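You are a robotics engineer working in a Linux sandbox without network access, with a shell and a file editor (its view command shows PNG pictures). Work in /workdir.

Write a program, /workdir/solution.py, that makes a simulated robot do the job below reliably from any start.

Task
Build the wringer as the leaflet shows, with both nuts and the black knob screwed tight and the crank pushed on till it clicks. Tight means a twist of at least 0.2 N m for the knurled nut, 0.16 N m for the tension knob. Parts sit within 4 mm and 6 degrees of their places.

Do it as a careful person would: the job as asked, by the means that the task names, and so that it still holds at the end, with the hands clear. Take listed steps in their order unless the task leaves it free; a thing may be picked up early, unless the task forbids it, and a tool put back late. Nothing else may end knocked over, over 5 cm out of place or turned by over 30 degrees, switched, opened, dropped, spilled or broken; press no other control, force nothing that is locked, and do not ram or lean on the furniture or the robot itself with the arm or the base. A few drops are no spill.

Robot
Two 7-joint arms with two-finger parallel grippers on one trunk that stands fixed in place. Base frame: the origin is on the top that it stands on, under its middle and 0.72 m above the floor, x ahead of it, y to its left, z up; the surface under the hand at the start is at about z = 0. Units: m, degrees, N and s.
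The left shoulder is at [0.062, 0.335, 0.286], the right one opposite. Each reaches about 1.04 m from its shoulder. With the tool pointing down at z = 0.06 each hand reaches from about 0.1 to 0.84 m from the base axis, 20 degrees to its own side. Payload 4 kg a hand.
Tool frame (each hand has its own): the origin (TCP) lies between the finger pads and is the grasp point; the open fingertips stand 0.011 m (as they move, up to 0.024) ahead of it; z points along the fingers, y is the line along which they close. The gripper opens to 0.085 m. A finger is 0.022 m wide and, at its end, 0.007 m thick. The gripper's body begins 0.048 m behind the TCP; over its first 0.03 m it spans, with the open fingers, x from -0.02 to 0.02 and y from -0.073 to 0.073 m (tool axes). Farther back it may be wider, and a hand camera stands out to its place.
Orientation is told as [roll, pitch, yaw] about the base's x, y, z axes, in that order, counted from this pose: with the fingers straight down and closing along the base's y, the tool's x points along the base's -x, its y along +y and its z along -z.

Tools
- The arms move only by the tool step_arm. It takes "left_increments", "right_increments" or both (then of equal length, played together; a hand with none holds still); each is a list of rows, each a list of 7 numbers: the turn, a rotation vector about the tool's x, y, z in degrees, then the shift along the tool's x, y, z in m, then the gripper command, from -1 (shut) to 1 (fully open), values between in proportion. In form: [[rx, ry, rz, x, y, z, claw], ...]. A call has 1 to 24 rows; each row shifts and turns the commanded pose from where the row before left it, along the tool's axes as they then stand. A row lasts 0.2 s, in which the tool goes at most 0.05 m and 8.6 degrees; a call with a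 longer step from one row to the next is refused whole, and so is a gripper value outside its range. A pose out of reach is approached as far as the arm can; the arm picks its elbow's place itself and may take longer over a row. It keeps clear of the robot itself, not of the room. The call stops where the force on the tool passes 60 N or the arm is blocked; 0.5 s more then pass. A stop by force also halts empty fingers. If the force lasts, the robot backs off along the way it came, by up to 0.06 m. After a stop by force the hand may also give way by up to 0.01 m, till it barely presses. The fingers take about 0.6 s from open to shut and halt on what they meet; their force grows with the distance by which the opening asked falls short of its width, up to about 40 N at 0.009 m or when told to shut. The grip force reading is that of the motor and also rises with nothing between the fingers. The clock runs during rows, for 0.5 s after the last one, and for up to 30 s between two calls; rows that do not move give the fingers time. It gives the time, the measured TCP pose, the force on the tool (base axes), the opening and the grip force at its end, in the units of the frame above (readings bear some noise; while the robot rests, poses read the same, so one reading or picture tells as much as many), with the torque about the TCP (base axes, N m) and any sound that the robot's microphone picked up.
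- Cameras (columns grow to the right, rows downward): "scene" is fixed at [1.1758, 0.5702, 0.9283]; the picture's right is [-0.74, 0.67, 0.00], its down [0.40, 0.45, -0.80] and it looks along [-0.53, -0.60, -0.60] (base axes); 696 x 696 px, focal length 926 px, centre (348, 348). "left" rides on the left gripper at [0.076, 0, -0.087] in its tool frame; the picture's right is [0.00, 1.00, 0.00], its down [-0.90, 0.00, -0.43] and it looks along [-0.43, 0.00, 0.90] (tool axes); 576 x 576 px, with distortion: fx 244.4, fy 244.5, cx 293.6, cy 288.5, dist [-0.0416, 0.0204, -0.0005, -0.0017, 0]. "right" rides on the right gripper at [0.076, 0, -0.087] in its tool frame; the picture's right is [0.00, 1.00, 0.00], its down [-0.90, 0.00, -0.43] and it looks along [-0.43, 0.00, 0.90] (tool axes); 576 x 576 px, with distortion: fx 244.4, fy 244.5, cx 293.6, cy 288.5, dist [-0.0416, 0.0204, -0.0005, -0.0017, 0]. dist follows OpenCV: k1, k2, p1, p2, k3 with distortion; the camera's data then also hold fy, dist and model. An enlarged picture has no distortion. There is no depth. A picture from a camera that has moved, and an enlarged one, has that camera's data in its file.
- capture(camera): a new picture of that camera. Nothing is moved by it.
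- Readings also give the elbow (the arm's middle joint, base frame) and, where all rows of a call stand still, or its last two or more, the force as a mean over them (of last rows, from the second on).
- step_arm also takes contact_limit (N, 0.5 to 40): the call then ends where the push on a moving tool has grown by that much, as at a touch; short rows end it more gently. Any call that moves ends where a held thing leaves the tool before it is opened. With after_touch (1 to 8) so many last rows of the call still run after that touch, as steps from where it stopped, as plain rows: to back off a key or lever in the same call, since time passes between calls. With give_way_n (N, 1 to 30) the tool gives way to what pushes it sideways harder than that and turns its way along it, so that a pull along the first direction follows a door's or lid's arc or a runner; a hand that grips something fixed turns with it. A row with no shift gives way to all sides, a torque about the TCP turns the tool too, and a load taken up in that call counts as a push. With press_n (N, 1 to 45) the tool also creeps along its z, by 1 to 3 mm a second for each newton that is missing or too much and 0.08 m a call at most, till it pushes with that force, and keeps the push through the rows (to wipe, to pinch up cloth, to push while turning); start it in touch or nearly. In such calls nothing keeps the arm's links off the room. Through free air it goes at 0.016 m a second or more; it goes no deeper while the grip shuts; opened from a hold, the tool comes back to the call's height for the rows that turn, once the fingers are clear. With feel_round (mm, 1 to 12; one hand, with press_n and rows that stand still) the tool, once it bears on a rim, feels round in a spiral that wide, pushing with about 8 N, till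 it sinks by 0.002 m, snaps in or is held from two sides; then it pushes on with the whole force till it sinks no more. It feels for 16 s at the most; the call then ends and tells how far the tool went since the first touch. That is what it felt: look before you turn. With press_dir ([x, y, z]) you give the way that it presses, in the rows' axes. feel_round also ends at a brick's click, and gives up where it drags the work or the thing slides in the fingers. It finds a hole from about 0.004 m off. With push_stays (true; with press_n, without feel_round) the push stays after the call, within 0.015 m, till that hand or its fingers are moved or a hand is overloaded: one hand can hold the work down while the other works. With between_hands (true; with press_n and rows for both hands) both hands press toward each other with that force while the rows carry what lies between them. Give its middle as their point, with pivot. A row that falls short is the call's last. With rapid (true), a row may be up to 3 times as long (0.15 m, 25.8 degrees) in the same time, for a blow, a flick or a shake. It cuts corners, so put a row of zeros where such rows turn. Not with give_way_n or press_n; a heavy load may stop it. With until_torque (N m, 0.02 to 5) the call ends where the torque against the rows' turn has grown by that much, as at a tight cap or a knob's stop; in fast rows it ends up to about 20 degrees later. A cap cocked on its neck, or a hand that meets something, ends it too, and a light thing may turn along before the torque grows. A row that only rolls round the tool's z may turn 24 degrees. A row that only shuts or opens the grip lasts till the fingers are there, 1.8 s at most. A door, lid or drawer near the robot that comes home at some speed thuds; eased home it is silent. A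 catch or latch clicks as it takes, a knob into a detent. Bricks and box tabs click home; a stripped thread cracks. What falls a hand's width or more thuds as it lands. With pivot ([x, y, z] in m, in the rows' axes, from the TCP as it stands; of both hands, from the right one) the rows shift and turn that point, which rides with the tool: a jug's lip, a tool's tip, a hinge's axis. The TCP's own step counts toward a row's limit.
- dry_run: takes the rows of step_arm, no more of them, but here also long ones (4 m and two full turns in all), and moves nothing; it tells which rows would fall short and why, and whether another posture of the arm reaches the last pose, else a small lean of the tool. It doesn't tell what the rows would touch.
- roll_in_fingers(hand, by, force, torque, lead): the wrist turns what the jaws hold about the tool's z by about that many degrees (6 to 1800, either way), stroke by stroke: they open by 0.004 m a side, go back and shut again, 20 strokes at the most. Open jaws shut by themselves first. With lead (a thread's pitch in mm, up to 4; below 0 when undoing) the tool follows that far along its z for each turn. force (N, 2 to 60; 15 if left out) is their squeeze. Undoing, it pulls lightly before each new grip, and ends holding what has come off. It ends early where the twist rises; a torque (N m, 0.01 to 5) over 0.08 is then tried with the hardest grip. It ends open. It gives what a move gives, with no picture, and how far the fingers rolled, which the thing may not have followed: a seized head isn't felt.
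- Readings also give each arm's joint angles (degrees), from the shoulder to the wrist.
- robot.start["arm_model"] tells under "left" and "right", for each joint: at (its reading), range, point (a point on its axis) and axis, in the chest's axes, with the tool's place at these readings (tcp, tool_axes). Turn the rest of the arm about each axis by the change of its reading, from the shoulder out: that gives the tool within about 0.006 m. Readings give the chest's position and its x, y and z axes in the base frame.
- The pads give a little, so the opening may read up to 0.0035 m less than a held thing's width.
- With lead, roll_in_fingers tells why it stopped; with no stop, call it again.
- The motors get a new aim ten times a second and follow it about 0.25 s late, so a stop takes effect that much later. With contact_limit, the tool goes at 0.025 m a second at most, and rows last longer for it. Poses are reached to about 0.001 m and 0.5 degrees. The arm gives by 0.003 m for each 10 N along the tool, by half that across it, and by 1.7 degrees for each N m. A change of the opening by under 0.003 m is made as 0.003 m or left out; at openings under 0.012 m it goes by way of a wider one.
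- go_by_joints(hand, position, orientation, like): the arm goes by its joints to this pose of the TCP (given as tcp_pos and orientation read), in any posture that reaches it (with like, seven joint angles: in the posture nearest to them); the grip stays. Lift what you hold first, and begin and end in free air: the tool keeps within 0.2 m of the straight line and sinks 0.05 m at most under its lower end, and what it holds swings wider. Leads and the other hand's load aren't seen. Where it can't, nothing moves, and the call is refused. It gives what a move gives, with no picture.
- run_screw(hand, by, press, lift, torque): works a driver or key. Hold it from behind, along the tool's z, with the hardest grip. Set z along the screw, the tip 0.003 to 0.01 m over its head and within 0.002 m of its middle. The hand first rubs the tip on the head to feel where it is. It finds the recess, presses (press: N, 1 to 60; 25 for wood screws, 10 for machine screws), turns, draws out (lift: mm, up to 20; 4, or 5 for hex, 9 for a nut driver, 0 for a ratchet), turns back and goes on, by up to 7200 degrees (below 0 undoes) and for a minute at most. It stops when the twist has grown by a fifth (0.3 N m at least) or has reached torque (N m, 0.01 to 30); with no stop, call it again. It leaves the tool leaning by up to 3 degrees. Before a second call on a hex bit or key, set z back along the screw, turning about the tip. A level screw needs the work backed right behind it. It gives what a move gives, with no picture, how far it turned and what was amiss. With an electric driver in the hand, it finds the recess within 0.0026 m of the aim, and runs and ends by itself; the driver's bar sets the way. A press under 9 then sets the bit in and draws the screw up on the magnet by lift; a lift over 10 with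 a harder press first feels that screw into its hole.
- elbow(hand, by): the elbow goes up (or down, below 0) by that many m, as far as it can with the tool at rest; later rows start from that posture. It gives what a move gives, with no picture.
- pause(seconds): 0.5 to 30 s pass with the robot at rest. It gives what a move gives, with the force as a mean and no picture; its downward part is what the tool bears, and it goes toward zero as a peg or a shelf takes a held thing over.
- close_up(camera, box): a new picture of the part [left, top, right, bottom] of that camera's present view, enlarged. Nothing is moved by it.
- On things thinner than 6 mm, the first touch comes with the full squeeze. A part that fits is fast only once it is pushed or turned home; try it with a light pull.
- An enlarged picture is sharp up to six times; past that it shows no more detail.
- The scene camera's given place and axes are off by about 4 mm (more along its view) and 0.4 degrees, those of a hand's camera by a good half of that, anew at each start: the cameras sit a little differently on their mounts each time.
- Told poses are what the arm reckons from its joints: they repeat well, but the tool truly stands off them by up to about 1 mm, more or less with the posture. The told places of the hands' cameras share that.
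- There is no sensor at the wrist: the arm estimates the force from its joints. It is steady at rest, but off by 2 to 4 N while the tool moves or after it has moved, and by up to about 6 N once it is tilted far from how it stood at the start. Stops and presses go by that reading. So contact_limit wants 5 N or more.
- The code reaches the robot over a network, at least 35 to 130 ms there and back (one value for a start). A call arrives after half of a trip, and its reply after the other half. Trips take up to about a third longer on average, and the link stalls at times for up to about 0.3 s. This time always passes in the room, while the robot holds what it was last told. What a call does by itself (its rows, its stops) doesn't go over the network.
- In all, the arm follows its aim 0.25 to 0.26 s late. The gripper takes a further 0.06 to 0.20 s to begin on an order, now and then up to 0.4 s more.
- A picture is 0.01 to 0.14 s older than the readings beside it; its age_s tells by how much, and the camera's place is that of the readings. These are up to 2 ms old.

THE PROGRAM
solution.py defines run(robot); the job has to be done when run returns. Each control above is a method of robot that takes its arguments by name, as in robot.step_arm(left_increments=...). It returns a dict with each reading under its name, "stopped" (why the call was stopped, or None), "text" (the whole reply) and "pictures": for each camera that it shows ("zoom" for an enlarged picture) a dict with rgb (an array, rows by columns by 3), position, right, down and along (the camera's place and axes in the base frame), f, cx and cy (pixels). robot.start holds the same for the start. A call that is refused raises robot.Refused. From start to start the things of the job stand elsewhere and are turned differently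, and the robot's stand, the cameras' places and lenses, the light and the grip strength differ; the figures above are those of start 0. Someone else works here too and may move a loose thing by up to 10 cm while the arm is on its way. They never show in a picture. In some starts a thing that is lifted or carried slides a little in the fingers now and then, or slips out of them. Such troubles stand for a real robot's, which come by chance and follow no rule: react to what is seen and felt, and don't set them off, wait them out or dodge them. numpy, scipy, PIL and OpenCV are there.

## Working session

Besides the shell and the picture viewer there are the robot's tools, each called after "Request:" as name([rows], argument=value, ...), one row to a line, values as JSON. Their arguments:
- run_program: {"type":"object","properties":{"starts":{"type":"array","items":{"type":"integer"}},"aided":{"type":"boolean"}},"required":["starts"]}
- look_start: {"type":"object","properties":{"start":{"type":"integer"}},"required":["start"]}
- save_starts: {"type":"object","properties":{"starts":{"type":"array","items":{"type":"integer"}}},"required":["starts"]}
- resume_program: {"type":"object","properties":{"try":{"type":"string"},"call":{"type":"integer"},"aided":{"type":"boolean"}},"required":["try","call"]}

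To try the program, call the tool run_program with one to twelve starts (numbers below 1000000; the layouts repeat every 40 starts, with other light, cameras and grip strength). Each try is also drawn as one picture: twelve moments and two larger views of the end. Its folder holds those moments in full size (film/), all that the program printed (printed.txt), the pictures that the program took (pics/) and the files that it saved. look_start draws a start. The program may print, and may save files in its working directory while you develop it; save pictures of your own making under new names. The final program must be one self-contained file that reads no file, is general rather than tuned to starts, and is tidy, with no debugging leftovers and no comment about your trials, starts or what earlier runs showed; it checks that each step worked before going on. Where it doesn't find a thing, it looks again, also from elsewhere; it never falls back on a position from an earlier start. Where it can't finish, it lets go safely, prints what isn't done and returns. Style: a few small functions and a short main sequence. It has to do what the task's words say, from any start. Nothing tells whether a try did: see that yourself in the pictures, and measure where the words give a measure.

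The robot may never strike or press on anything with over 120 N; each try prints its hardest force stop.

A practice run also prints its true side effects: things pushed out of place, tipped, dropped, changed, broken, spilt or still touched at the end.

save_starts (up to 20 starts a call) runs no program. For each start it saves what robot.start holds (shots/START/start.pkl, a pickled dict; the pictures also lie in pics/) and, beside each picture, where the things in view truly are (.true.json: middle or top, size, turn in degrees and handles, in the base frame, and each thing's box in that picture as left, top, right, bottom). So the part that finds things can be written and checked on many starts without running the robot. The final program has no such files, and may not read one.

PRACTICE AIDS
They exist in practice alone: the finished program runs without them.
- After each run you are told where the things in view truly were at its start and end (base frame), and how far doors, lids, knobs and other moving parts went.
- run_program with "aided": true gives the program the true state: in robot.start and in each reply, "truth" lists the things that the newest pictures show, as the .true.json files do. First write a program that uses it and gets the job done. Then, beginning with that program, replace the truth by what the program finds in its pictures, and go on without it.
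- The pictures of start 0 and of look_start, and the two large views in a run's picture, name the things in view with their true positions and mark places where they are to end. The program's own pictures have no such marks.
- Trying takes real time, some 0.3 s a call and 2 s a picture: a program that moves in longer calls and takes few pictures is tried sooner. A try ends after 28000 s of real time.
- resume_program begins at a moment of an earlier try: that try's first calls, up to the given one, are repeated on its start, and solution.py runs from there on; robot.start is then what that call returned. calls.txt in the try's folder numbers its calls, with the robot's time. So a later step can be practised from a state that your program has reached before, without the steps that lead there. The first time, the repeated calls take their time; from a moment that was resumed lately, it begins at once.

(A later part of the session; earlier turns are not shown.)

```bash
cd /workdir && cat src/40_views.py src/45_search.py
```

```text
# ---------------------------------------------------------------- pictures, and shapes fitted to their edges

TILE = 576
BOARD_SPOTS = np.array([(x, y, 9) for x in range(-65, 240, 12) for y in range(-420, 425, 12) if abs(y) > 155], float)


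def camera_pose(picture):
    axes = Rotation.from_matrix(np.c_[picture["right"], picture["down"], picture["along"]]).as_matrix()
    return pose(1000 * np.array(picture["position"]), axes)


class View:
    """Enlarged pictures from one spot, joined into one, with the camera and the hand that took them."""

    def __init__(self, tiles, mount, correction, opening):
        self.camera, self.tool = camera_pose(tiles[-1]) @ correction, camera_pose(tiles[-1]) @ inverse(mount)
        self.eye, self.f, self.blockers = self.camera[:3, 3], tiles[-1]["f"], [(fingers(opening), self.tool)]
        centres = np.array([(t["cx"] - 0.5, t["cy"] - 0.5) for t in tiles])
        scales = np.array([self.f / t["f"] for t in tiles])
        self.centre = centres[0] * scales[0]
        self.size = np.rint(self.centre - centres[-1] + TILE).astype(int)
        self.projection = np.c_[self.f * np.eye(3, 2), (*self.centre, 1)] @ inverse(self.camera)[:3]
        ramp = np.minimum(np.arange(1, TILE + 1), np.arange(TILE, 0, -1)).astype(np.float32)
        fade, total = np.outer(ramp, ramp)[..., None], 1e-3
        for tile, centre, scale in zip(tiles, centres, scales):
            placing = np.c_[scale * np.eye(2), self.centre - scale * centre]
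            total = total + cv2.warpAffine(np.dstack([tile["rgb"] * fade / 255, fade]), placing, self.size.tolist())
        self.rgb = total[..., :3] / total[..., 3:]
        self.lab = cv2.GaussianBlur(cv2.cvtColor(self.rgb, cv2.COLOR_RGB2Lab) * np.float32((1, 1.5, 1.5)), (0, 0), 0.8)

    def project(self, points):
        if not points.size:
            return points[..., :2]
        return cv2.perspectiveTransform(points.reshape(1, -1, 3), self.projection).reshape(*points.shape[:-1], 2)

    def sample(self, image, points):
        return cv2.remap(image, self.project(np.float32(points)), None, cv2.INTER_NEAREST)

    def scale(self, points):
        """Pixels to the millimetre at these points."""
        return self.f / np.maximum((points - self.eye) @ self.camera[:3, 2], 1)

    def shows(self, points, others=()):
        pixels = self.project(points)
        shown = ((pixels > 4) & (pixels < self.size - 5)).all(1) & (self.scale(points) < self.f / 10)
        for shape, at in [*self.blockers, *others]:
            shown[shown] = ~shape.hides(apply(inverse(at), points[shown]), apply(inverse(at), self.eye), 0.2)
        return shown

    def edges(self, shape, at, others=(), most=900):
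        """A shape's visible edge points, their outward normals in the picture, and which are outline."""
        points, tangents, outline = shape.edges_from(apply(inverse(at), self.eye), most)
        points, tangents = apply(at, points), tangents @ at[:3, :3].T
        along = self.project(points + tangents) - self.project(points)
        shown = self.shows(points, others) & (np.linalg.norm(along, axis=1) > 0.25 * self.scale(points))
        return points[shown], unit(along[shown, ::-1] * (-1, 1)), outline[shown]

    def nearest_edges(self, points, normals, reach):
        """How far along each normal the likeliest edge lies (mm), and how clear it is (0 to 1)."""
        scale = self.scale(points)[:, None]
        reach = np.maximum(reach * scale, 2)
        steps = np.arange(-int(reach.max()) - 2, int(reach.max()) + 3)
        line = self.project(points)[:, None] + steps[:, None] * normals[:, None]
        beside = normals[:, None, ::-1] * (2, -2)
        profile = sum(cv2.remap(self.lab, np.float32(line + k * beside), None, cv2.INTER_LINEAR, borderMode=cv2.BORDER_REPLICATE)
                      for k in (-1, 0, 1)) / 3
        slope = np.linalg.norm(profile[:, 2:] - profile[:, :-2], axis=2) / 2
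        before, here, after = slope[:, :-2], slope[:, 1:-1], slope[:, 2:]
        offset = steps[2:-2] + 0.5 * (before - after) / np.minimum(before - 2 * here + after, -1e-6)
        clarity = np.clip((here - 0.7) / 3, 0, 1) * ((here > before) & (here >= after) & (np.abs(offset) < reach))
        best = (np.arange(len(points)), (clarity * np.minimum(here, 8) ** 0.3 * np.exp(-1.5 * (offset / reach) ** 2)).argmax(1))
        return np.where(clarity[best] > 0, offset[best] / scale[:, 0], 0), clarity[best]

    def tint(self, colour, board, explained):
        """Where the picture has a colour, leaving out things that are known to have it."""
        logs = np.log(cv2.GaussianBlur(self.rgb, (0, 0), 1.2) + 0.02)
        white = np.log((0.8, 0.75, 0.67))
        if board is not None:
            spots = apply(board, BOARD_SPOTS)
            spots = spots[self.shows(spots)]
            white = np.median(self.sample(logs, spots[None])[0], axis=0) if len(spots) > 30 else white
        tones = cv2.transform(logs - np.float32(white), np.array([(1, -1, 0), (0, -1, 1), (1 / 3, 1 / 3, 1 / 3)]))
        mask = cv2.inRange(tones, *np.transpose(colour))
        for shape, at in explained:
            for piece in shape.pieces:
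                outline = cv2.convexHull(np.int32(np.clip(self.project(apply(at, piece)), -9999, 9999)))
                cv2.polylines(cv2.fillConvexPoly(mask, outline, 0), [outline], True, 0, 5)
        return np.float32(mask) / 255

    def pulls(self, points, normals):
        """How far each edge moves along its normal for a shift of its point."""
        slant = ((self.project(points) - self.centre) * normals).sum(1) / self.f
        return np.c_[normals, -slant] @ self.camera[:3, :3].T


def refine(shape, start, views, spread, reach, others=(), axes=np.eye(3)):
    """Move a shape till its edges lie on those in the views; spread tells how far it may shift along and turn about the axes."""
    pivot = pose(apply(start, shape.middle), axes)
    stiffness = np.diag(1 / np.square(np.array(spread, float)))
    step, at = np.zeros(6), start
    for window in np.geomspace(reach, min(reach, 0.7), 2 + int(2.5 * np.log2(1 + reach))):
        rows, offsets, weights = [], [], []
        for view in views:
            points, normals, _ = view.edges(shape, at, others)
            if len(points):
                offset, clarity = view.nearest_edges(points, normals, window)
                pull = view.pulls(points, normals) @ axes
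                rows.append(np.c_[pull, np.radians(np.cross(apply(inverse(pivot), points) - step[:3], pull))])
                offsets.append(offset)
                weights.append(clarity * min(1, 60 / len(points)) / (0.15 + 0.4 / view.scale(points)) ** 2)
        if not rows:
            break
        rows, offsets, weights, change = np.vstack(rows), np.hstack(offsets), np.hstack(weights), np.zeros(6)
        for tolerance in (window, window / 2, window / 3):
            weighted = rows.T * weights / (1 + ((offsets - rows @ change) / tolerance) ** 2) ** 2
            change = np.linalg.solve(weighted @ rows + stiffness, weighted @ offsets - stiffness @ step)
        step = step + change
        at = pivot @ twist(step) @ inverse(pivot) @ start
    return at


def support(shape, at, views, others=()):
    """The share of a shape's visible edges that the views show where they should be, and how much edge that is."""
    found, total = 0.0, 1.0
    for view in views:
        points, normals, outline = view.edges(shape, at, others)
        if len(points):
            offset, clarity = view.nearest_edges(points, normals, 1.2)
            sector = np.int32(np.arctan2(*normals.T) * 4 / np.pi + 4.5) % 8
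            weight = np.where(outline, 1, 0.5) / np.sqrt(np.bincount(sector)[sector] + 3)
            found += weight @ (np.sqrt(clarity) * np.exp(-0.5 * (offset / (0.3 + 0.6 / view.scale(points))) ** 2))
            total += weight.sum()
    return found / total, total


def camera_correction(view, opening):
    """How a hand's camera truly sits, told by where it sees the pads; None if it doesn't see them well."""
    pads, view.blockers = PadEdges(opening), []
    for offset in sorted(itertools.product((-3.5, 0, 3.5), (-3.5, 0, 3.5), (-7, -3.5, 0, 3.5, 7)), key=np.linalg.norm):
        seen = refine(pads, view.tool @ shift(*offset), [view], (9, 9, 9, 0.1, 0.1, 0.1), 2.5, axes=view.tool[:3, :3])
        if support(pads, seen, [view])[0] > 0.75:
            return inverse(view.camera) @ view.tool @ inverse(seen) @ view.camera
    return None

# ---------------------------------------------------------------- finding parts

LOOSELY = (7, 7, 7, 14, 14, 14)


def laid(kind, rest, floor):
    """Where a part's anchor lies from its origin, and how high the origin is, when it rests on a floor."""
    return apply(rest, kind.shape.pieces[0].mean(0)), floor - apply(rest, kind.shape.corners)[:, 2].min()


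def colour_patches(kind, views, tints, middle, reach):
    """Groups of spots over the bench, the clearest first, where a part's colour stands out."""
    step = np.clip(kind.shape.radius / 22, 2.2, 6)
    line = np.arange(-reach, reach, step)
    anchor, height = laid(kind, kind.rests[0][0], middle[2] + 9)
    grid = np.stack(np.meshgrid(middle[0] + line, middle[1] + line, anchor[2] + height), -1)[:, :, 0]
    share = np.mean([view.sample(tint, grid) for view, tint in zip(views, tints)], axis=0)
    near, far = (cv2.GaussianBlur(share, (0, 0), kind.girth / step * k) for k in (0.2, 0.9))
    count, labels = cv2.connectedComponents(np.uint8(near - far > 0.1))
    patches = [p for p in (labels == i for i in range(1, count)) if p.sum() * step ** 2 > 0.2 * kind.girth * kind.shape.radius]
    patches.sort(key=lambda p: -(near - far)[p].max())
    return [grid[p][::1 + p.sum() // 500] for p in patches[:6]]


def outline_scores(kind, view, layers, at, moves):
    """How well a part's edges part its colour from the surroundings, for each of the shifts from a pose."""
    points, normals, outline = view.edges(kind.shape, at, most=100)
    if len(points) < 8:
        return np.zeros(len(moves))
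    across = np.clip(kind.shape.radius / 35, 1.4, 4) * normals @ view.camera[:3, :2].T
    shifts = np.tile(np.float32(moves), len(points))
    inner, outer = (view.sample(layers, (shifts + np.float32(points + s * across).ravel()).reshape(len(moves), -1, 3)) for s in (-1, 1))
    contrast = np.minimum(cv2.transform(cv2.absdiff(inner, outer), np.array([(1, 1, 1, 0)]) / 15), 1)
    return (contrast * (0.5 + inner[..., 3]) - 0.4 * outline * outer[..., 3]).mean(1) - 0.4


def rough_poses(kind, views, tints, spots, floors):
    """The likeliest poses over these spots, a few for each way that the part may rest."""
    sight = unit(np.mean([view.eye for view in views], axis=0) - spots.mean(0))
    poses, layers = [], [np.dstack([view.lab, tint]) for view, tint in zip(views, tints)]
    for group in kind.rests:
        ranked = []
        for rest, floor in itertools.product(group, floors):
            anchor, height = laid(kind, rest, floor)
            places = spots + sight * (anchor[2] + height - spots[0, 2]) / sight[2] - anchor
            at = pose(places.mean(0)) @ rest
            score = sum(outline_scores(kind, *seen, at, places - at[:3, 3]) for seen in zip(views, layers))
            ranked.append((score.max(), pose(places[score.argmax()]) @ rest))
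        poses += sorted(ranked, key=lambda r: -r[0])[:max(2, 6 // len(kind.rests))]
    best = max(score for score, _ in poses)
    return [at for score, at in poses if score > max(0.45 * best, 0.05)]


@dataclass
class Fit:
    at: np.ndarray
    share: float
    amount: float

    @property
    def merit(self):
        return (self.share - 0.35) * np.sqrt(self.amount)


def fit(shape, start, views, others, spread=LOOSELY, axes=np.eye(3)):
    at = refine(shape, start, views, spread, min(np.clip(shape.radius / 18, 3, 7), 1.5 * max(spread[:3])), others, axes)
    return Fit(at, *support(shape, at, views, others))


def best(fits):
    return max(fits, key=lambda f: f.merit, default=None)


def shaken(shape, found, views, others, spread=LOOSELY, axes=None):
    """A doubtful fit tried anew from poses round it, for as long as that helps."""
    while found.share < 0.7:
        pivot = pose(apply(found.at, shape.middle), found.at[:3, :3] if axes is None else axes)
        squares = np.square(apply(inverse(pivot) @ found.at, shape.corners)).max(0)
        strides = np.minimum(spread, np.r_[9, 9, 9, 1200 / np.sqrt(squares.sum() - squares)])
        starts = [pivot @ twist(s * step) @ inverse(pivot) @ found.at for step in np.diag(strides) for s in SIDES if step.sum() > 1.6]
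        other = best(fit(shape, start, views, others, spread, pivot[:3, :3]) for start in starts)
        if other.merit < found.merit + 0.1:
            break
        found = other
    return found


def settled(kind, found, views, others):
    """The fit with the part lying square on one of its sides, if the views bear that out as well."""
    at = max((found.at @ twin for twin in kind.twins), key=lambda at: np.abs(at[2, :3]).max())
    upward = np.abs(at[2, :3]).argmax()
    pivot = pose(apply(at, kind.shape.middle))
    square = pivot @ swing(at[:3, upward] * np.sign(at[2, upward]), Z) @ inverse(pivot) @ at
    square = fit(kind.shape, square, views, others, (7, 7, 7, 0.02, 0.02, 14))
    return square if square.share > found.share - 0.03 and square.merit > 0.85 * found.merit else found


def coloured_share(shape, at, views, tints, others):
    """How much of the inside of a shape's outline has the right colour."""
    samples = []
    for view, tint in zip(views, tints):
        points, normals, outline = view.edges(shape, at, others, 200)
        if outline.any():
            inside = points - np.clip(shape.radius / 25, 1.5, 4) * normals @ view.camera[:3, :2].T
            samples += [view.sample(tint, inside[None, outline]).mean()]
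    return np.mean(samples or [0])


def find(kind, views, middle, reach, board, others, explained):
    """The best fit for a part of this kind within reach of a spot, or None."""
    tints, fits = [view.tint(kind.colour, board, explained) for view in views], []

    def plausible(found):
        bottom = apply(found.at, kind.shape.corners)[:, 2].min()
        return -8 < bottom < middle[2] + 45 and coloured_share(kind.shape, found.at, views, tints, others) > 0.15

    floors = middle[2] + np.array((11,) if kind.shape.radius > 90 else (0, 9))
    for spots in colour_patches(kind, views, tints, middle, reach):
        fits += filter(plausible, [fit(kind.shape, at, views, others) for at in rough_poses(kind, views, tints, spots, floors)])
        if fits and best(fits).share > 0.7:
            break
    if not fits:
        return None
    found = shaken(kind.shape, best(fits), views, others)
    reversals = [found.at @ pose(offset) @ turn(Z, 180) for offset in (0 * X, kind.shape.middle * (2, 2, 0))]
    found = settled(kind, best([found] + [fit(kind.shape, at, views, others) for at in reversals]), views, others)
    return found if plausible(found) else None
```

```bash
cd /workdir && cat src/50_arm.py src/55_bench.py src/60_plan.py
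```

```text
# ---------------------------------------------------------------- moving a hand

ROW_SHIFT, ROW_TURN, MOST_ROWS = 45, 8, 24
HEADROOM = 30


class Mishap(Exception):
    """Something went otherwise than planned."""


def between(start, goal, pace=ROW_SHIFT):
    """Poses a row apart on the straight way to the goal."""
    step = untwist(inverse(start) @ goal)
    count = int(max(np.linalg.norm(step[:3]) / pace, np.linalg.norm(step[3:]) / ROW_TURN)) + 1
    return [start @ twist(step * (i + 1) / count) for i in range(count)]


def coordinates(tool, side, roll=0.0):
    """Position, lean and heading of a pose; on the way between two such the wrist doesn't wind past its stop."""
    lean, wrist = swing(-Z, tool[:3, 2]), wrist_from_shoulder(tool, side)
    ahead = (inverse(lean) @ tool)[:3, 0]
    heading, expected = np.degrees(np.arctan2((ahead[1], wrist[1]), (ahead[0], wrist[0]))) - (0, roll)
    return np.r_[tool[:3, 3], untwist(lean)[3:], expected + wrapped(heading - expected)]


def pose_at(place):
    return twist(place[:6]) @ turn(Z, place[6] + 180) @ DOWN


def arched(line, points, bodies):
    """The corners of the lowest arch over a line of coordinates on which the hand's points clear all bodies."""
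    corners = [apply(at, shape.corners) for shape, at in bodies]
    low, high = np.array([c.min(0) for c in corners]) - HEADROOM, np.array([c.max(0) for c in corners]) + HEADROOM
    lifts = []
    for place in line:
        moved = apply(pose_at(place), points)[:, None]
        over = ((moved > low) & (moved < high))[..., :2].all(2)
        lifts.append(max(0, (over * (high - moved)[..., 2]).max()))
    tops = [0]
    while tops[-1] < len(line) - 1:
        last = tops[-1]
        tops.append(max(range(len(line) - 1, last, -1), key=lambda i: (lifts[i] - lifts[last]) / (i - last)))
    return [line[i] + lifts[i] * np.eye(7)[2] for i in tops]


class Hand:
    def __init__(self, robot, name):
        self.robot, self.name, self.side = robot, name, 1 if name == "left" else -1
        self.reply, self.command, self.load = robot.start, FULLY_OPEN, None
        self.lost = self.clicked = False
        picture = robot.start["pictures"][name]
        self.f, self.centre = picture["f"], (picture["cx"], picture["cy"])
        self.mount, self.correction = inverse(self.pose) @ camera_pose(picture), np.eye(4)

    def reading(self, name):
        return np.array(self.reply[f"{self.name}_{name}"])

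    @property
    def pose(self):
        axes = Rotation.from_euler("xyz", self.reading("orientation"), degrees=True).as_matrix()
        return pose(1000 * self.reading("tcp_pos"), axes) @ DOWN

    @property
    def opening(self):
        return 1000 * self.reading("grip_width")

    def call(self, control, **arguments):
        """Use a control of the robot; tells why it was stopped, if it was."""
        self.reply = getattr(self.robot, control)(**arguments)
        self.clicked |= "snap" in str(self.reply.get("heard"))
        self.lost = bool(self.load) and (self.opening < self.load.width / 2 or "left the tool" in (self.reply["stopped"] or ""))
        if self.lost:
            raise Mishap(f"the {self.load.kind.name} slipped out")
        return self.reply["stopped"]

    def follow(self, poses, **options):
        """Go through the poses, a row for each; False if the arm was stopped on the way."""
        steps = [untwist(inverse(a) @ b) for a, b in zip([self.pose, *poses], poses)]
        rows = [np.r_[step[3:], step[:3] / 1000, 2 * self.command / FULLY_OPEN - 1].tolist() for step in steps]
        return not any(self.call("step_arm", **{f"{self.name}_increments": rows[first:first + MOST_ROWS]}, **options)
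                       for first in range(0, len(rows), MOST_ROWS))

    def move(self, goal, pace=ROW_SHIFT, **options):
        return self.follow(between(self.pose, goal, pace), **options)

    def grip(self, opening):
        self.command = float(np.clip(opening, 0, FULLY_OPEN))
        self.follow([self.pose])

    def is_near(self, goal, distance, degrees):
        miss = untwist(inverse(self.pose) @ goal)
        return np.linalg.norm(miss[:3]) < distance and np.linalg.norm(miss[3:]) < degrees

    def swing_to(self, goal):
        """Go by the joints, into the posture with the elbow up."""
        orientation = Rotation.from_matrix((goal @ DOWN)[:3, :3]).as_euler("xyz", degrees=True)
        self.call("go_by_joints", hand=self.name, position=(goal[:3, 3] / 1000).tolist(), orientation=orientation.tolist(),
                  like=posture(goal, self.side).tolist())

    def route(self, goal, bodies):
        """Poses a row apart that lead up, over the bodies and down to the goal."""
        points = np.vstack([fingers(round(self.opening)).skin[::9], WRIST.corners]
                           + ([apply(self.load.at, self.load.kind.shape.skin[::5])] if self.load else []))
        start = coordinates(self.pose, self.side, self.side * self.reading("joint angles")[6])
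        end = coordinates(goal, self.side)
        arch = arched(np.linspace(start, end, 25), points, bodies)
        corners, poses = [start, arch[0], *arch, arch[-1], end, end], []
        for a, b in zip(corners, corners[1:]):
            count = int(max(np.linalg.norm((b - a)[:3]) / ROW_SHIFT, (np.linalg.norm((b - a)[3:6]) + abs(b - a)[6]) / ROW_TURN)) + 1
            poses += [pose_at(place) for place in np.linspace(a, b, count + 1)[1:]]
        return poses

    def travel(self, goal, bodies):
        for _ in range(3):
            if not self.follow(self.route(goal, bodies)):
                raise Mishap(f"the {self.name} arm was stopped on its way")
            joints = posture(self.pose, self.side)
            if joints is not None and 1000 * self.reading("elbow")[2] < SHOULDER[2] + UPPER_ARM * np.cos(np.radians(joints[1])) - 40:
                self.call("elbow", hand=self.name, by=0.3)
            if self.is_near(goal, 12, 4):
                return
        raise Mishap(f"the {self.name} arm fell short")

    def look(self, points):
        """An enlarged view of these points through the hand's camera."""
        seen = apply(inverse(self.pose @ self.mount @ self.correction), points)
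        pixels = np.clip(self.f * seen[:, :2] / np.maximum(seen[:, 2:], 20) + self.centre, 0, TILE)
        span = int(np.clip(np.ptp(pixels, axis=0).max() + 8, TILE / 6, TILE))
        corner = np.clip((pixels.min(0) + pixels.max(0) - span) / 2, 0, TILE - span).astype(int)
        size = span if span < 260 else span // 2 + 4
        offsets = sorted({0, span - size})
        tiles = [self.robot.close_up(camera=self.name, box=np.r_[corner + (u, v), corner + (u, v) + size].tolist())["pictures"]["zoom"]
                 for v in offsets for u in offsets]
        return View(tiles, self.mount, self.correction, round(self.opening))

    def viewpoint(self, target, height, aside):
        """A pose in reach from which the camera faces the target."""
        outward = unit((target - SHOULDER * (1, self.side, 1)) * (1, 1, 0))
        for back in sorted(range(-200, 600, 20), key=abs):
            eye = target * (1, 1, 0) + height * Z + aside * np.cross(Z, outward) - back * outward
            tool = shift(*eye) @ swing((-0.09, 0, -1), target - eye) @ turn(Z, 180) @ DOWN @ shift(*-self.mount[:3, 3])
            if posture(tool, self.side) is not None:
                return tool
        raise Mishap("there is no place to look from")

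    def calibrate(self):
        """Find how the camera truly sits on the hand; False if its pads don't show well enough here."""
        view = self.look(apply(self.pose, PadEdges(self.opening).points))
        correction = camera_correction(view, self.opening)
        if correction is not None:
            self.correction = self.correction @ correction
        return correction is not None

# ---------------------------------------------------------------- what stands where

FURNITURE = (BOARD, STAND, CRADLE)
KEEP_OUT = Shape([box((-400, -125), (-640, 60), (0, 330)), box((-400, 400), (-700, -610), (0, 900))], spacing=40)
FRAME_SPOTS = ((420, -305, 0), (420, -50, 0), (420, -560, 0), (420, 200, 0))
SURE, LIKELY = 0.6, 0.45


class Bench:
    """The kit board, the frame, the loose parts (base frame) and the fitted ones (the frame's own frame)."""

    def __init__(self):
        self.board = self.frame = self.lost_at = None
        self.loose, self.fitted = [], []

    def parts(self, without=None):
        placed = [(part.kind, self.frame @ part.at) for part in self.fitted if part is not without]
        return [(KINDS["frame"], self.frame)] + placed + [(part.kind, part.at) for part in self.loose if part is not without]

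    def bodies(self, without=None):
        if self.board is None:
            return [(BOARD, np.eye(4))]
        return [(shape, self.board) for shape in FURNITURE] + [(kind.shape, at) for kind, at in self.parts(without)]

    def missing(self):
        needed = {step.kind: len(step.seats) for step in LEAFLET}
        return [kind for kind in KINDS.values() for _ in range(needed.get(kind, 0) - sum(p.kind is kind for p in self.loose + self.fitted))]

    def search(self, kind, views, middle, reach, without=None):
        explained = [(other.shape, at) for other, at in self.parts(without) if other.colour == kind.colour]
        return find(kind, views, middle, reach, self.board, self.bodies(without)[1:], explained)


def two_views(hand, bench, spot, height, reach, asides=(-70, 70)):
    views = []
    for aside in sorted(asides, key=lambda a: np.linalg.norm((hand.viewpoint(spot, height, a) - hand.pose)[:3, 3])):
        hand.travel(hand.viewpoint(spot, height, aside), bench.bodies())
        views.append(hand.look(spot + box((-reach, reach), (-reach, reach), (0, 40))))
    return views


def level(at):
    return shift(*at[:2, 3]) @ turn(Z, np.degrees(np.arctan2(at[1, 0], at[0, 0])))


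def find_frame(hand, bench):
    """Look over the bench till the frame is found; returns the views that show it."""
    calibrated = False
    for height, spot in itertools.product((480, 410), np.array(FRAME_SPOTS, float)):
        hand.swing_to(hand.viewpoint(spot, height, -70))
        calibrated = calibrated or hand.calibrate()
        views = two_views(hand, bench, spot, height, 330)
        found = find(KINDS["frame"], views, spot, 260, None, [], [])
        if calibrated and found and found.share > LIKELY + 0.07:
            bench.frame = bench.board = level(found.at)
            return views
    raise Mishap("the frame is nowhere to be seen")


def note_parts(bench, kinds, views, spot, reach, least):
    for kind in kinds:
        found = bench.search(kind, views, spot, reach)
        if found and found.share > least:
            bench.loose.append(Part(kind, found.at))


def take_stock(hand, bench):
    """Find the frame, then each part at the end of the kit board where its kind is laid out."""
    views = find_frame(hand, bench)
    for zone in (MIDDLE, RIGHT_END, LEFT_END):
        spot = apply(bench.board, zone)
        views = views if zone == MIDDLE else two_views(hand, bench, spot, 410, 200)
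        note_parts(bench, [kind for kind in bench.missing() if kind.zone == zone], views, spot, 260, LIKELY)


def look_for(hand, bench, kind):
    """Search for a part, first where it was last, then all over the bench from ever other places."""
    zones = [apply(bench.board, zone) for zone in dict.fromkeys((kind.zone, MIDDLE, LEFT_END, RIGHT_END))]
    spots = [(zone, 410, 240) for zone in zones]
    spots += [(zone + (x, y, 0), 290, 170) for zone in zones for x in (90, -90) for y in (100, -100)]
    if bench.lost_at is not None:
        spots.insert(0, (bench.lost_at * (1, 1, 0), 340, 190))
    for spot, height, reach in spots:
        note_parts(bench, [k for k in bench.missing() if k is kind], two_views(hand, bench, spot, height, reach), spot, reach + 20, LIKELY)
        if any(part.kind is kind for part in bench.loose):
            return
    raise Mishap(f"no {kind.name} is to be seen")

# ---------------------------------------------------------------- choosing a grip

STAND_OFF, HOVER, RELEASE = 70, 22, 8
TOO_DEAR = 40.0


@dataclass
class Plan:
    """Grip the part, taken as its twin, with the fingers so wide, and bring it to the goal (in the frame's own frame)."""

    cost: float
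    part: Part = None
    grip: Grip = None
    twin: np.ndarray = None
    opening: float = 0.0
    goal: np.ndarray = None
    seats: bool = False

    @property
    def tool(self):
        return self.part.at @ self.twin @ self.grip.at


def gap(shape, at, other, other_at):
    """How near the edges of one shape come to another, up to 20 mm."""
    points = apply(inverse(other_at) @ at, shape.skin)
    points = points[((points > other.corners.min(0) - 20) & (points < other.corners.max(0) + 20)).all(1)]
    return min(other.distance(points).min(), 20) if len(points) else 20


def clearance(tool, opening, bodies):
    """How near the hand comes to the table or to any of the bodies."""
    least = 20
    for shape in (fingers(round(opening)), WRIST):
        middle = apply(tool, shape.middle)
        near = [(other, at) for other, at in bodies if other.distance(apply(inverse(at), middle[None]))[0] < shape.radius + 20]
        least = min(least, apply(tool, shape.corners)[:, 2].min(),
                    *(gap(shape, tool, other, at) for other, at in near), *(gap(other, at, shape, tool) for other, at in near))
    return least


def crowding(stations, bodies):
    """The cost of passing close to things at these (pose, opening) stations."""
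    least = 20
    for tool, opening in stations:
        least = min(least, clearance(tool, opening, bodies))
        if least < -2:
            return np.inf
    return (max(0, 4 - least) / 2) ** 2


def lean(tool):
    return np.degrees(np.arccos(np.clip(-tool[..., 2, 2], -1, 1)))


def strain(tools, side):
    """The cost for the arm of the first pose, provided that it reaches them all."""
    postures = [posture(tool, side) for tool in tools]
    if any(joints is None for joints in postures):
        return np.inf
    return (lean(tools[0]) / 20) ** 2 + (postures[0][6] / 130) ** 4 + 0.1 * abs(postures[0][6] / 130)


def cheapest(options, rest_of_cost, limit=TOO_DEAR):
    """The (cost, item) that costs least, from (least possible cost, item) options; the rest is worked out only as needed."""
    chosen = (np.inf, None)
    for least, item in sorted(options, key=lambda option: option[0]):
        if least >= min(chosen[0], limit):
            break
        cost = least + rest_of_cost(item)
        chosen = (cost, item) if cost < chosen[0] else chosen
    return chosen


def way_to_take(kind, at, grip, bodies, side, limit=TOO_DEAR):
    """The cost of closing a grip on a part that lies at a pose, and the twin and opening to do it with."""
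    def cost_of(option):
        tool, opening = at @ option[0] @ grip.at, option[1]
        return crowding([(tool, opening)] + [(tool @ shift(z=-back), opening) for back in (15, 40, STAND_OFF)], bodies + [(kind.shape, at)]) \
            + crowding([(tool, grip.width), (shift(z=30) @ tool, grip.width), (shift(z=90) @ tool, grip.width)], bodies)

    options = []
    for twin in kind.twins:
        tool = at @ twin @ grip.at
        if lean(tool) < 58:
            cost = strain([tool, tool @ shift(z=-STAND_OFF), shift(z=60) @ tool], side)
            options += [(cost + extra, (twin, min(grip.width + room, FULLY_OPEN))) for room, extra in ((17, 0), (9, 0.7))]
    return cheapest(options, cost_of, limit)


def way_to_leave(goals, grip, way, entry, most_lean, bodies, side, limit=TOO_DEAR):
    """The cost of bringing a gripped part in along its way to the best of the goals, and which of them that is."""
    def cost_of(index):
        tool = goals[index] @ grip.at
        coming = [(pose(-way * rise) @ tool, grip.width) for rise in np.arange(0, entry + HOVER, 20)]
        return crowding([(tool @ shift(z=-back), grip.width + RELEASE) for back in (0, 15, 40)] + coming, bodies)

    tools = [goal @ grip.at for goal in goals]
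    return cheapest([(strain([tool, pose(-way * (entry + HOVER)) @ tool], side), index)
                     for index, tool in enumerate(tools) if lean(tool) < most_lean], cost_of, limit)


def obstacles(bench, without):
    return bench.bodies(without) + [(KEEP_OUT, bench.board)]


def plan_between(part, at, grips, goals, leave, bodies, side, limit=TOO_DEAR):
    """The best plan to take a part from a pose to one of the goals; leave(grip) gives the cost of the end and its goal."""
    def rest_of_cost(grip):
        cost, index = leave(grip)
        taking, choice = way_to_take(part.kind, at, grip, bodies, side, limit - cost)
        plans[grip] = Plan(grip.cost + cost + taking, part, grip, *choice, goals[index]) if choice else None
        return cost + taking - least[grip] + grip.cost

    plans, starts, ends = {}, at @ np.array(part.kind.twins), np.array(goals)
    least = {grip: grip.cost + (lean(starts @ grip.at).min() / 20) ** 2 + (lean(ends @ grip.at).min() / 20) ** 2 for grip in grips}
    cost, grip = cheapest([(cost, grip) for grip, cost in least.items()], rest_of_cost, limit)
    return plans[grip] if grip else Plan(np.inf)


def free_spot(bench, part, side):
    """A spot on the kit board with room round it, in easy reach."""
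    spots = apply(bench.board, [(x, y, 9) for x in range(-30, 210, 15) for y in range(-385, 390, 15)])
    taken = np.vstack([apply(at, shape.skin[::3])[:, :2] for shape, at in bench.bodies(part)[1:]])
    room = cKDTree(taken).query(spots[:, :2])[0]
    from_frame = np.linalg.norm(spots - bench.frame[:3, 3], axis=1)
    span = np.linalg.norm((spots - SHOULDER * (1, side, 1))[:, :2], axis=1)
    merit = np.minimum(room, part.kind.shape.radius + 45) + np.minimum(from_frame, 270) / 2 - np.abs(span - 520) / 12
    return spots[np.where(room > min(part.kind.shape.radius + 12, room.max() - 1), merit, -np.inf).argmax()]


def lying_at(spot, kind, up):
    """The poses, all round, in which a part lies at a spot with one of its directions upward."""
    rests = [turn(Z, yaw) @ swing(up, Z) for yaw in range(0, 360, 30)]
    return [pose(spot - apply(rest, kind.shape.middle) * (1, 1, 0) + Z * laid(kind, rest, 0)[1]) @ rest for rest in rests]


def plan_step(bench, step, seat, part, side):
    """The best plan to bring a part to its seat or, if that is awkward, to lay it down where it no longer is."""
    bodies = obstacles(bench, part)
    goals = [bench.frame @ seat @ leeway for leeway in step.leeway]
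    seating = lru_cache(None)(lambda grip: way_to_leave(goals, grip, bench.frame[:3, :3] @ step.way, step.entry, step.lean, bodies, side))
    plan = plan_between(part, part.at, step.grips, goals, seating, bodies, side)
    plan.seats = True
    if plan.cost > 17:
        spot = free_spot(bench, part, side)
        for up in part.kind.ups:
            onward = [(plan_between(part, at, step.grips, goals, seating, bodies, side, 16).cost, at) for at in lying_at(spot, part.kind, up)]
            least = min(cost for cost, _ in onward)
            rests = [at for cost, at in onward if cost <= least + 2]
            relay = plan_between(part, part.at, step.grips, rests, lambda grip: way_to_leave(rests, grip, -Z, 0, 58, bodies, side), bodies, side)
            relay.cost = relay.cost / 2 + min(least, 25) + 14
            plan = min(plan, relay, key=lambda p: p.cost)
    if plan.cost < np.inf:
        plan.goal = inverse(bench.frame) @ plan.goal
    return plan
```

```bash
cd /workdir && cat src/70_job.py; cat dev/trace.py dev/full_main.py dev/build.sh dev/lib.py
```

```text
# ---------------------------------------------------------------- taking a part and bringing it to its place

IN_HAND = (4, 1, 2.5, 1, 5, 1)
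TOUCH = 8
TRIES = 7


def around(shape, at, margin):
    return apply(at, box(*zip(shape.corners.min(0) - margin, shape.corners.max(0) + margin)))


def inspect(hand, bench, plan):
    """Look closely at a loose part, from beside and from behind the planned grip, and note how it lies."""
    part, behind, bodies = plan.part, plan.tool @ shift(z=-STAND_OFF), obstacles(bench, None)
    beside = max((behind @ shift(x, y, -35) for x, y in ((0, 60), (0, -60), (50, 0), (-50, 0))),
                 key=lambda tool: (posture(tool, hand.side) is not None, clearance(tool, plan.opening, bodies)))
    views, shape, others = [], part.kind.shape, bench.bodies(part)[1:]
    for tool in (beside, behind):
        hand.travel(tool, bench.bodies())
        views.append(hand.look(around(shape, part.at, 14)))
    found = settled(part.kind, shaken(shape, fit(shape, part.at, views, others), views, others), views, others)
    if found.share < SURE:
        middle = apply(part.at, shape.middle)
        anew = bench.search(part.kind, views, middle * (1, 1, 0), 60 + shape.radius, part)
        found = best([found, anew] if anew else [found])
    if found.share < LIKELY:
        bench.loose.remove(part)
        bench.lost_at = apply(part.at, shape.middle)
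        raise Mishap(f"the {part.kind.name} is no longer where it was")
    part.at = found.at


def close_on(hand, tool, width):
    """Come down the tool's axis, feeling for anything in the way, and shut the fingers on a thing so wide."""
    reached = hand.move(tool @ shift(z=-12), 10, contact_limit=TOUCH)
    reached = reached and hand.follow([tool @ shift(z=-back) for back in (9, 6, 3, 0)], contact_limit=TOUCH)
    if reached or hand.is_near(tool, 3, 3):
        hand.grip(0)
        if abs(hand.opening - width) < 5.5:
            return
        hand.grip(width + 15)
    hand.move(hand.pose @ shift(z=-40), 20)
    raise Mishap("the fingers did not close on the part")


def take(hand, bench, plan):
    behind = plan.tool @ shift(z=-STAND_OFF)
    hand.command = plan.opening
    if hand.is_near(behind, 15, 12):
        hand.move(behind)
    else:
        hand.travel(behind, bench.bodies())
    close_on(hand, plan.tool, plan.grip.width)
    bench.loose.remove(plan.part)
    held = inverse(hand.pose) @ plan.part.at @ plan.twin
    hand.load = Part(plan.part.kind, shift(y=(inverse(plan.grip.at) - held)[1, 3]) @ held, plan.grip.width)
    hand.move(shift(z=25) @ hand.pose, 9)


def track_frame(bench, view, others):
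    spread = (2, 2, 0.8, 0.05, 0.05, 0.5)
    found = fit(FRAME, level(bench.frame), [view], others, spread)
    if found.share < LIKELY:
        found = shaken(FRAME, found, [view], others, (9, 9, 0.8, 0.05, 0.05, 3), np.eye(3))
    if found.share > LIKELY:
        bench.frame = found.at


def tip_offset(bench, step, goal, view, others):
    """How far across the way in the tip that a part goes onto stands from its seat."""
    name, tip = step.onto
    host = min((part for part in bench.fitted if part.kind.name == name), key=lambda part: np.linalg.norm((part.at - goal)[:3, 3]))
    spread = (0.6, 1, 0.3, 2, 2, 1) if name == "block" else (0.6, 1.2, 0.3, 0.1, 0.1, 0.3)
    found = fit(host.kind.shape, bench.frame @ host.at, [view], others + bench.bodies(host)[3:], spread)
    if found.share > LIKELY:
        host.at = inverse(bench.frame) @ found.at
    offset = apply(host.at, tip) - goal[:3, 3]
    return np.clip(offset - step.way * (offset @ step.way), -2.5, 2.5)


def sight(hand, bench, step, goal, entry):
    """Look at the held part and the frame in one picture; returns the tool's pose with the part at its goal."""
    load, shape = hand.load, hand.load.kind.shape
    mouth = bench.frame @ pose(-step.way * entry) @ goal
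    view = hand.look(np.vstack([around(shape, hand.pose @ load.at, 10), around(shape, mouth, 30), around(shape, bench.frame @ goal, 0)]))
    axes = view.tool[:3, :3]
    held = shaken(shape, fit(shape, view.tool @ load.at, [view], [], IN_HAND, axes), [view], [], (8, 1, 8, 1, 12, 1), axes)
    if held.share > LIKELY:
        load.at = inverse(view.tool) @ held.at
    others = [(shape, view.tool @ load.at)]
    track_frame(bench, view, others + bench.bodies()[4:])
    if step.onto and entry:
        goal = pose(tip_offset(bench, step, goal, view, others)) @ goal
    return bench.frame @ goal @ inverse(load.at)


def slide_in(hand, seated, way, entry):
    """Bring the held part along its way till it touches; returns how far short of its seat that leaves it."""
    def short():
        return (seated - hand.pose)[:3, 3] @ way

    def push(limit):
        hand.follow([pose(-way * rise) @ seated for rise in np.arange(short() - 2, -5, -3)], contact_limit=limit)

    if hand.move(pose(-way * (entry + 6)) @ seated, 8, contact_limit=TOUCH):
        push(TOUCH)
    if entry and 3 < short() < entry + 5:
        hand.follow([hand.pose] * 4, press_n=12, feel_round=3, press_dir=(way @ hand.pose[:3, :3]).tolist())
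        if 3 < short():
            push(TOUCH + 4)
    return short()


def deliver(hand, bench, step, goal, entry):
    """Carry the held part to a goal (the frame's own frame) and let it go there."""
    way = bench.frame[:3, :3] @ (step.way if entry else -Z)
    back = pose(-way * (entry + HOVER))
    hand.travel(back @ bench.frame @ goal @ inverse(hand.load.at), bench.bodies())
    for _ in range(4):
        seated = sight(hand, bench, step, goal, entry)
        if not hand.is_near(back @ seated, 7, 5):
            hand.move(back @ seated, 10, contact_limit=TOUCH)
            seated = sight(hand, bench, step, goal, entry)
        if slide_in(hand, seated, way, entry) < (min(entry / 2, 6) if entry else 12):
            break
        hand.move(back @ seated, 10)
    else:
        raise Mishap(f"the {step.kind.name} would not go in")
    load, hand.load = hand.load, None
    at = hand.pose @ load.at
    hand.grip(load.width + RELEASE)
    hand.move(hand.pose @ shift(z=-40), 10, contact_limit=15)
    hand.move(shift(z=max(25, entry)) @ hand.pose)
    return at


def seen_seated(hand, bench, kind, seat, at):
    """Look at a part that was let go at its seat; it counts as fitted unless it is seen to be off."""
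    view = hand.look(around(kind.shape, bench.frame @ seat, 25))
    start = bench.frame @ seat @ level(inverse(seat) @ inverse(bench.frame) @ at)
    found = fit(kind.shape, start, [view], bench.bodies()[3:], (2, 2, 2, 3, 3, 3))
    bench.fitted.append(Part(kind, inverse(bench.frame) @ start))
    return found


def recover(hand, bench, step):
    """After a mishap: lay down what is still held, or note where it was lost."""
    if hand.load and not hand.lost:
        load, grip = hand.load, Grip(inverse(hand.load.at), hand.load.width, 0)
        spot = free_spot(bench, load, hand.side)
        rests = [at for up in (*load.kind.ups, (hand.pose @ load.at)[2, :3]) for at in lying_at(spot, load.kind, up)]
        _, index = way_to_leave(rests, grip, -Z, 0, 58, obstacles(bench, None), hand.side)
        bench.loose.append(Part(load.kind, deliver(hand, bench, step, inverse(bench.frame) @ rests[index or 0], 0)))
    elif hand.load:
        bench.lost_at, hand.load = hand.pose[:3, 3], None


def choose(hand, bench, step, seat, parts):
    plan = min((plan_step(bench, step, seat, part, hand.side) for part in parts), key=lambda plan: plan.cost)
    if plan.cost == np.inf:
        bench.loose.remove(plan.part or parts[0])
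        bench.lost_at = parts[0].at[:3, 3]
        raise Mishap(f"there is no way to grip the {step.kind.name}")
    return plan


def bring(hand, bench, step, seat):
    """Take a part of the step's kind to its seat, or to a better place to start from; True if it is seated."""
    if not any(part.kind is step.kind for part in bench.loose):
        hand.command = FULLY_OPEN
        look_for(hand, bench, step.kind)
    plan = choose(hand, bench, step, seat, [part for part in bench.loose if part.kind is step.kind])
    hand.command = min(plan.opening + 15, FULLY_OPEN)
    inspect(hand, bench, plan)
    plan = choose(hand, bench, step, seat, [plan.part])
    take(hand, bench, plan)
    at = deliver(hand, bench, step, plan.goal, step.entry if plan.seats else 0)
    if plan.seats:
        seen_seated(hand, bench, step.kind, seat, at)
    else:
        bench.loose.append(Part(step.kind, at))
    return plan.seats


def fit_part(hand, bench, step, seat):
    for _ in range(TRIES):
        try:
            if bring(hand, bench, step, seat):
                return
        except Mishap as mishap:
            print(f"{mishap}; trying again")
            recover(hand, bench, step)
    raise Mishap(f"the {step.kind.name} could not be fitted")


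# ---------------------------------------------------------------- tightening, and the crank's click

THREAD_TURNS, TIGHT = 6, 0.32


def grip_fitted(hand, bench, part, grips, twins):
    """Shut the fingers on a fitted part with the easiest of the grips."""
    at, bodies = bench.frame @ part.at, obstacles(bench, part)
    options = [(*way_to_take(replace(part.kind, twins=twins), at, grip, bodies, hand.side), grip) for grip in grips]
    _, choice, grip = min(options, key=lambda option: option[0] + option[2].cost)
    if choice is None:
        raise Mishap(f"the {part.kind.name} is out of reach")
    tool, hand.command = at @ choice[0] @ grip.at, choice[1]
    hand.travel(tool @ shift(z=-45), bench.bodies())
    close_on(hand, tool, grip.width)
    return grip


def screw_down(hand, bench, step):
    """Turn the part that was fitted last till it is home and tight."""
    part = bench.fitted[-1]
    grip = grip_fitted(hand, bench, part, [grip for grip in step.grips if lean(grip.at) < 1], part.kind.twins)
    tight = 0
    for _ in range(8):
        stopped = hand.call("roll_in_fingers", hand=hand.name, by=1800, lead=step.pitch, torque=TIGHT)
        tight = tight + 1 if "torque asked for" in (stopped or "") else 0
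        if tight == 2:
            break
    hand.grip(grip.width + 15)
    hand.move(shift(z=50) @ hand.pose)
    part.at = shift(z=-THREAD_TURNS * step.pitch) @ part.at
    hand.look(around(part.kind.shape, bench.frame @ part.at, 25))
    if tight < 2:
        raise Mishap(f"the {part.kind.name} did not come tight")


def poke(hand, bench, part, point, way):
    """The easiest pose in which the shut fingertips touch a point of a part, to push it along a way."""
    options, bodies = [], obstacles(bench, part)
    for tilt, aside, roll in itertools.product(range(25, 76, 10), (0, -20, 20), range(0, 360, 90)):
        axes = turn(Z, aside) @ turn(np.cross(-Z, way), tilt) @ turn(Z, roll) @ DOWN
        pads = apply(axes, np.vstack(fingers(0).pieces[:2]))
        tool = pose(point - pads[pads @ way > (pads @ way).max() - 1.5].mean(0)) @ axes
        if np.isfinite(strain([tool, pose(-30 * way) @ tool, shift(z=200) @ tool], hand.side)):
            options.append((abs(tilt - 55) / 15 + abs(aside) / 15 + (posture(tool, hand.side)[6] / 130) ** 4, tool))
    return cheapest(options, lambda tool: crowding([(tool, 0), (pose(-30 * way) @ tool, 0)], bodies))[1]


def click_crank(left, right, bench):
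    """Hold the wringer by its bridge with one hand and push the crank home with the other."""
    crank, bridge = bench.fitted[-1], next(part for part in bench.fitted if part.kind.name == "bridge")
    way = -bench.frame[:3, 1]
    tool = poke(left, bench, crank, apply(bench.frame @ crank.at, (0, 25.8, 0)), way)
    if tool is None:
        raise Mishap("the crank is out of reach")
    grip_fitted(right, bench, bridge, pinches((0, -65, 7), X, 60, 7, NEAR_UPRIGHT), [np.eye(4)])
    left.command = 0
    left.travel(pose(-30 * way) @ tool, bench.bodies())
    left.move(pose(5 * way) @ tool, 5, contact_limit=TOUCH)
    for force in (15, 25, 35, 45, 45):
        if not left.clicked:
            left.follow([left.pose] * 8, press_n=force, press_dir=(way @ left.pose[:3, :3]).tolist())
    left.move(pose(-30 * way) @ tool, 10)
    right.grip(FULLY_OPEN)
    right.move(right.pose @ shift(z=-60), 15)
    if not left.clicked:
        raise Mishap("the crank did not click")


# ---------------------------------------------------------------- the job

PARKED = {"left": shift(300, 520, 350) @ turn(Z, 180) @ DOWN, "right": shift(480, -450, 400) @ turn(Z, 180) @ DOWN}


def make_room(left, right):
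    for hand in (left, right):
        hand.move(shift(z=max(0, 380 - hand.pose[2, 3])) @ hand.pose)
    left.swing_to(PARKED["left"])


def assemble(left, right, bench, todo):
    while todo:
        step, seat = todo[0]
        fit_part(right, bench, step, seat)
        if step.pitch:
            screw_down(right, bench, step)
        if step.kind.name == "crank" and not right.clicked:
            click_crank(left, right, bench)
        todo.pop(0)


def run(robot):
    left, right, bench = Hand(robot, "left"), Hand(robot, "right"), Bench()
    todo = [(step, seat) for step in LEAFLET for seat in step.seats]
    try:
        make_room(left, right)
        take_stock(right, bench)
        assemble(left, right, bench, todo)
    except (Mishap, robot.Refused) as trouble:
        print(f"Stopped: {trouble}. Not done: {', '.join(step.kind.name for step, _ in todo)}.")
    for hand in (left, right):
        hand.travel(PARKED[hand.name], bench.bodies())

# ================================================================ DEV TRACE (not part of the final program)
import pickle,time,os,sys
cv2.setNumThreads(1)
np.set_printoptions(precision=1,suppress=True,linewidth=200)
class T: calls=0;looks=0;bench=None;hands=None;truth={};t0=time.time();tag=''
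def P(*a):
    with open('log.txt','a') as f:print(*a,file=f)
def brief(t):return f"{t[:3,3]} {Rotation.from_matrix(t[:3,:3]).as_euler('xyz',degrees=True)}"
def state(b):return dict(board=b.board,frame=b.frame,lost_at=b.lost_at,loose=[(p.kind.name,p.at) for p in b.loose],fitted=[(p.kind.name,p.at) for p in b.fitted])
class Spy:
    def __init__(s,robot):s.r=robot;s.start=robot.start;s.Refused=robot.Refused;s.tiles=[]
    def __getattr__(s,name):
        def f(**k):
            r=getattr(s.r,name)(**k);T.calls+=1
            if 'truth' in r:
                tr=r['truth'];T.truth=tr['things'] if isinstance(tr,dict) else tr
            if name=='close_up':
                s.tiles.append({a:b for a,b in r['pictures']['zoom'].items() if a!='rgb'}|{'call':T.calls});return r
            h=k.get('hand') or ('left' if 'left_increments' in k else 'right')
            o={a:(len(b) if a.endswith('increments') else b) for a,b in k.items() if a not in('hand','position','orientation','like','press_dir')}
            extra=[l for l in r['text'].split('\n') if not l.startswith(('left_','right_','chest','time','left joints','right joints','truth','stopped','heard')) and l.strip()]
            P(f"   [{T.calls}] {r['time']:.1f} {name[:5]} {h[0]} {list(o.values()) if len(o)==1 else o} p{np.array(r[h+'_tcp_pos'])*1000} o{r[h+'_orientation']} F{r[h+'_force']} w{r[h+'_grip_width']*1000:.1f} j7 {r[h+'_joint angles'][6]}",('STOP '+r['stopped'][:90]) if r['stopped'] else '',('HEARD '+str(r['heard'])) if r.get('heard') else '',' | '.join(extra)[:260])
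            return r
        return f
_look=Hand.look
def look(self,points):
    self.robot.tiles=[];v=_look(self,points);T.looks+=1
    rec=dict(n=T.looks,tag=T.tag,tiles=self.robot.tiles,mount=self.mount,correction=self.correction,opening=round(self.opening),truth=T.truth,state=state(T.bench),load=self.load and (self.load.kind.name,self.load.at))
    with open('looks.pkl','ab') as f:pickle.dump(rec,f)
    P(f'   look #{T.looks} {T.tag} f={v.f:.0f} calls {rec["tiles"][0]["call"]}..');return v
Hand.look=look
def traced(name,show=lambda r,*a:''):
    g=globals()[name]
    def f(*a,**k):
        old=T.tag;T.tag=name;t=time.process_time()
        try:r=g(*a,**k)
        except Mishap as m:P(f'  {name} MISHAP: {m}');raise
        finally:T.tag=old
        P(f'  {name} ({time.process_time()-t:.1f}s)',show(r,*a));return r
    globals()[name]=f
NAMES={'fork':'bearing fork','block':'pressure block','buffer':'rubber buffer','bar':'pressure bar','bridge':'bridge plate','nut':'knurled nut','knob':'tension knob'}
def versus(kind,at,truth=None):
    c=apply(at,kind.shape.middle);tr=[x for x in (truth or T.truth) if x['name']==NAMES.get(kind.name,kind.name)]
    if not tr:return ''
    x=min(tr,key=lambda x:np.linalg.norm(np.array(x['centre'])*1000-c))
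    return f"err{c-np.array(x['centre'])*1000} tilt {angle(at[:3,2],Z):.1f}/{x['tilt']}"
def showfit(kind,f):return f'{kind.name} none' if not f else f'{kind.name} {f.share:.2f}/{f.amount:.0f} {brief(f.at)} {versus(kind,f.at)}'
traced('find',lambda r,k,*a:showfit(k,r))
_bench=Bench.__init__
def bench_init(self):_bench(self);T.bench=self
Bench.__init__=bench_init
def rel(t):return brief(inverse(T.bench.frame)@t)
traced('take_stock')
traced('choose',lambda p,h,b,st,*a:f"{st.kind.name} cost {p.cost:.1f} seats {p.seats} w {p.grip.width} open {p.opening} lean {lean(p.tool):.0f}/{lean(b.frame@p.goal@p.grip.at):.0f} part {brief(p.part.at)} goal {brief(p.goal)}")
_fit=fit
def fit(*a,**k):
    T.fit=r=_fit(*a,**k);return r
_shaken=shaken
def shaken(shape,f,*a,**k):
    r=_shaken(shape,f,*a,**k)
    if T.tag in('inspect','sight'):P(f'    shaken {f.share:.2f}->{r.share:.2f}/{r.amount:.0f}')
    return r
traced('inspect',lambda r,h,b,p:f"{brief(p.part.at)} {versus(p.part.kind,p.part.at)}")
traced('take',lambda r,h,b,p:f"held-vs-plan {brief(h.load.at@p.grip.at)}")
_sight=sight
def sight(h,b,*a):
    T.held0,T.frame0=h.load.at,b.frame;return _sight(h,b,*a)
traced('track_frame',lambda r,b,*a:f"{T.fit.share:.2f}/{T.fit.amount:.0f} {brief(b.frame)}")
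traced('tip_offset',lambda r,*a:f"{T.fit.share:.2f}/{T.fit.amount:.0f} {r}")
traced('sight',lambda r,h,b,*a:f"held change (tool axes) {apply(h.load.at,h.load.kind.shape.middle)-apply(T.held0,h.load.kind.shape.middle)} {untwist(h.load.at@inverse(T.held0))[3:]} seated {brief(r)}")
traced('slide_in',lambda r,h,seated,*a:f"SHORT {r:.1f} off {(h.pose-seated)[:3,3]}")
traced('seen_seated',lambda r,h,b,k,seat,at:f"{k.name} {r.share:.2f}/{r.amount:.0f} vs seat {brief(inverse(b.frame@seat)@r.at)} released {brief(inverse(b.frame@seat)@at)}")
for n in('recover','look_for','screw_down','click_crank','close_on'):traced(n)
_fit_part=fit_part
def fit_part(hand,bench,step,seat):
    n=len(bench.fitted);P(f'== STEP {n} {step.kind.name} call {T.calls} wall {time.time()-T.t0:.0f} cpu {time.process_time():.0f}')
    pickle.dump(dict(bench=state(bench),calls=T.calls,hands={k:{a:b for a,b in vars(h).items() if a not in('robot','reply')} for k,h in T.hands.items()}),open(f'state{n}.pkl','wb'))
    _fit_part(hand,bench,step,seat)
_hand=Hand.__init__
def hand_init(self,robot,name):
    T.hands=T.hands or {};T.hands[name]=self
    if RESUME:vars(self).update(SAVED['hands'][name]);self.robot,self.reply=robot,robot.start
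    else:_hand(self,robot,name)
Hand.__init__=hand_init
RESUME=None
_run=run
def run(robot):
    global SAVED,make_room,take_stock,assemble
    if RESUME:
        SAVED=pickle.load(open(f'/workdir/runs/{RESUME[0]}/state{RESUME[1]}.pkl','rb'));T.calls=SAVED['calls'];_assemble=assemble
        def make_room(*a):pass
        def take_stock(h,b):
            s=SAVED['bench'];b.board,b.frame=s['board'],s['frame'];b.loose=[Part(KINDS[n],a) for n,a in s['loose']];b.fitted=[Part(KINDS[n],a) for n,a in s['fitted']]
        def assemble(l,r,b,todo):
            del todo[:RESUME[1]];del todo[RESUME[2]:];_assemble(l,r,b,todo)
    _run(Spy(robot));P(f'END wall {time.time()-T.t0:.0f} cpu {time.process_time():.0f}')
#!/bin/bash
# build.sh [dev files...] : src + dev layers -> solution.py
cd /workdir; cat src/*.py "$@" > solution.py; python3 -c "import ast;ast.parse(open('solution.py').read())" && wc -l solution.py
import glob,pickle,os,time,sys,re
for f in sorted(glob.glob('/workdir/src/*.py')):exec(compile(open(f).read(),f,'exec'))
np.set_printoptions(precision=1,suppress=True,linewidth=200)
cv2.setNumThreads(1)
_d=open('/workdir/dev/data.py').read();exec(_d[_d.index('def draw'):])
_d=open('/workdir/dev/trace.py').read();exec(_d[_d.index('NAMES='):_d.index("traced('find'")]);exec(_d[_d.index('def brief'):_d.index('def state')])
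class T:truth=[]
def bench_of(s):
    b=Bench();b.board,b.frame,b.lost_at=s['board'],s['frame'],s['lost_at']
    b.loose=[Part(KINDS[n],a) for n,a in s['loose']];b.fitted=[Part(KINDS[n],a) for n,a in s['fitted']];return b
def looks(run):
    out={};d=f'/workdir/runs/{run}';files=sorted(glob.glob(d+'/pics/*_zoom.png'),key=lambda p:int(os.path.basename(p).split('_')[0]));i=0
    with open(d+'/looks.pkl','rb') as f:
        while True:
            try:r=pickle.load(f)
            except EOFError:break
            r['files']=files[i:i+len(r['tiles'])];i+=len(r['tiles']);out[r['n']]=r
    return out
def view_of(r):
    return View([t|{'rgb':cv2.imread(f)[...,::-1].copy()} for t,f in zip(r['tiles'],r['files'])],r['mount'],r['correction'],r['opening'])
```

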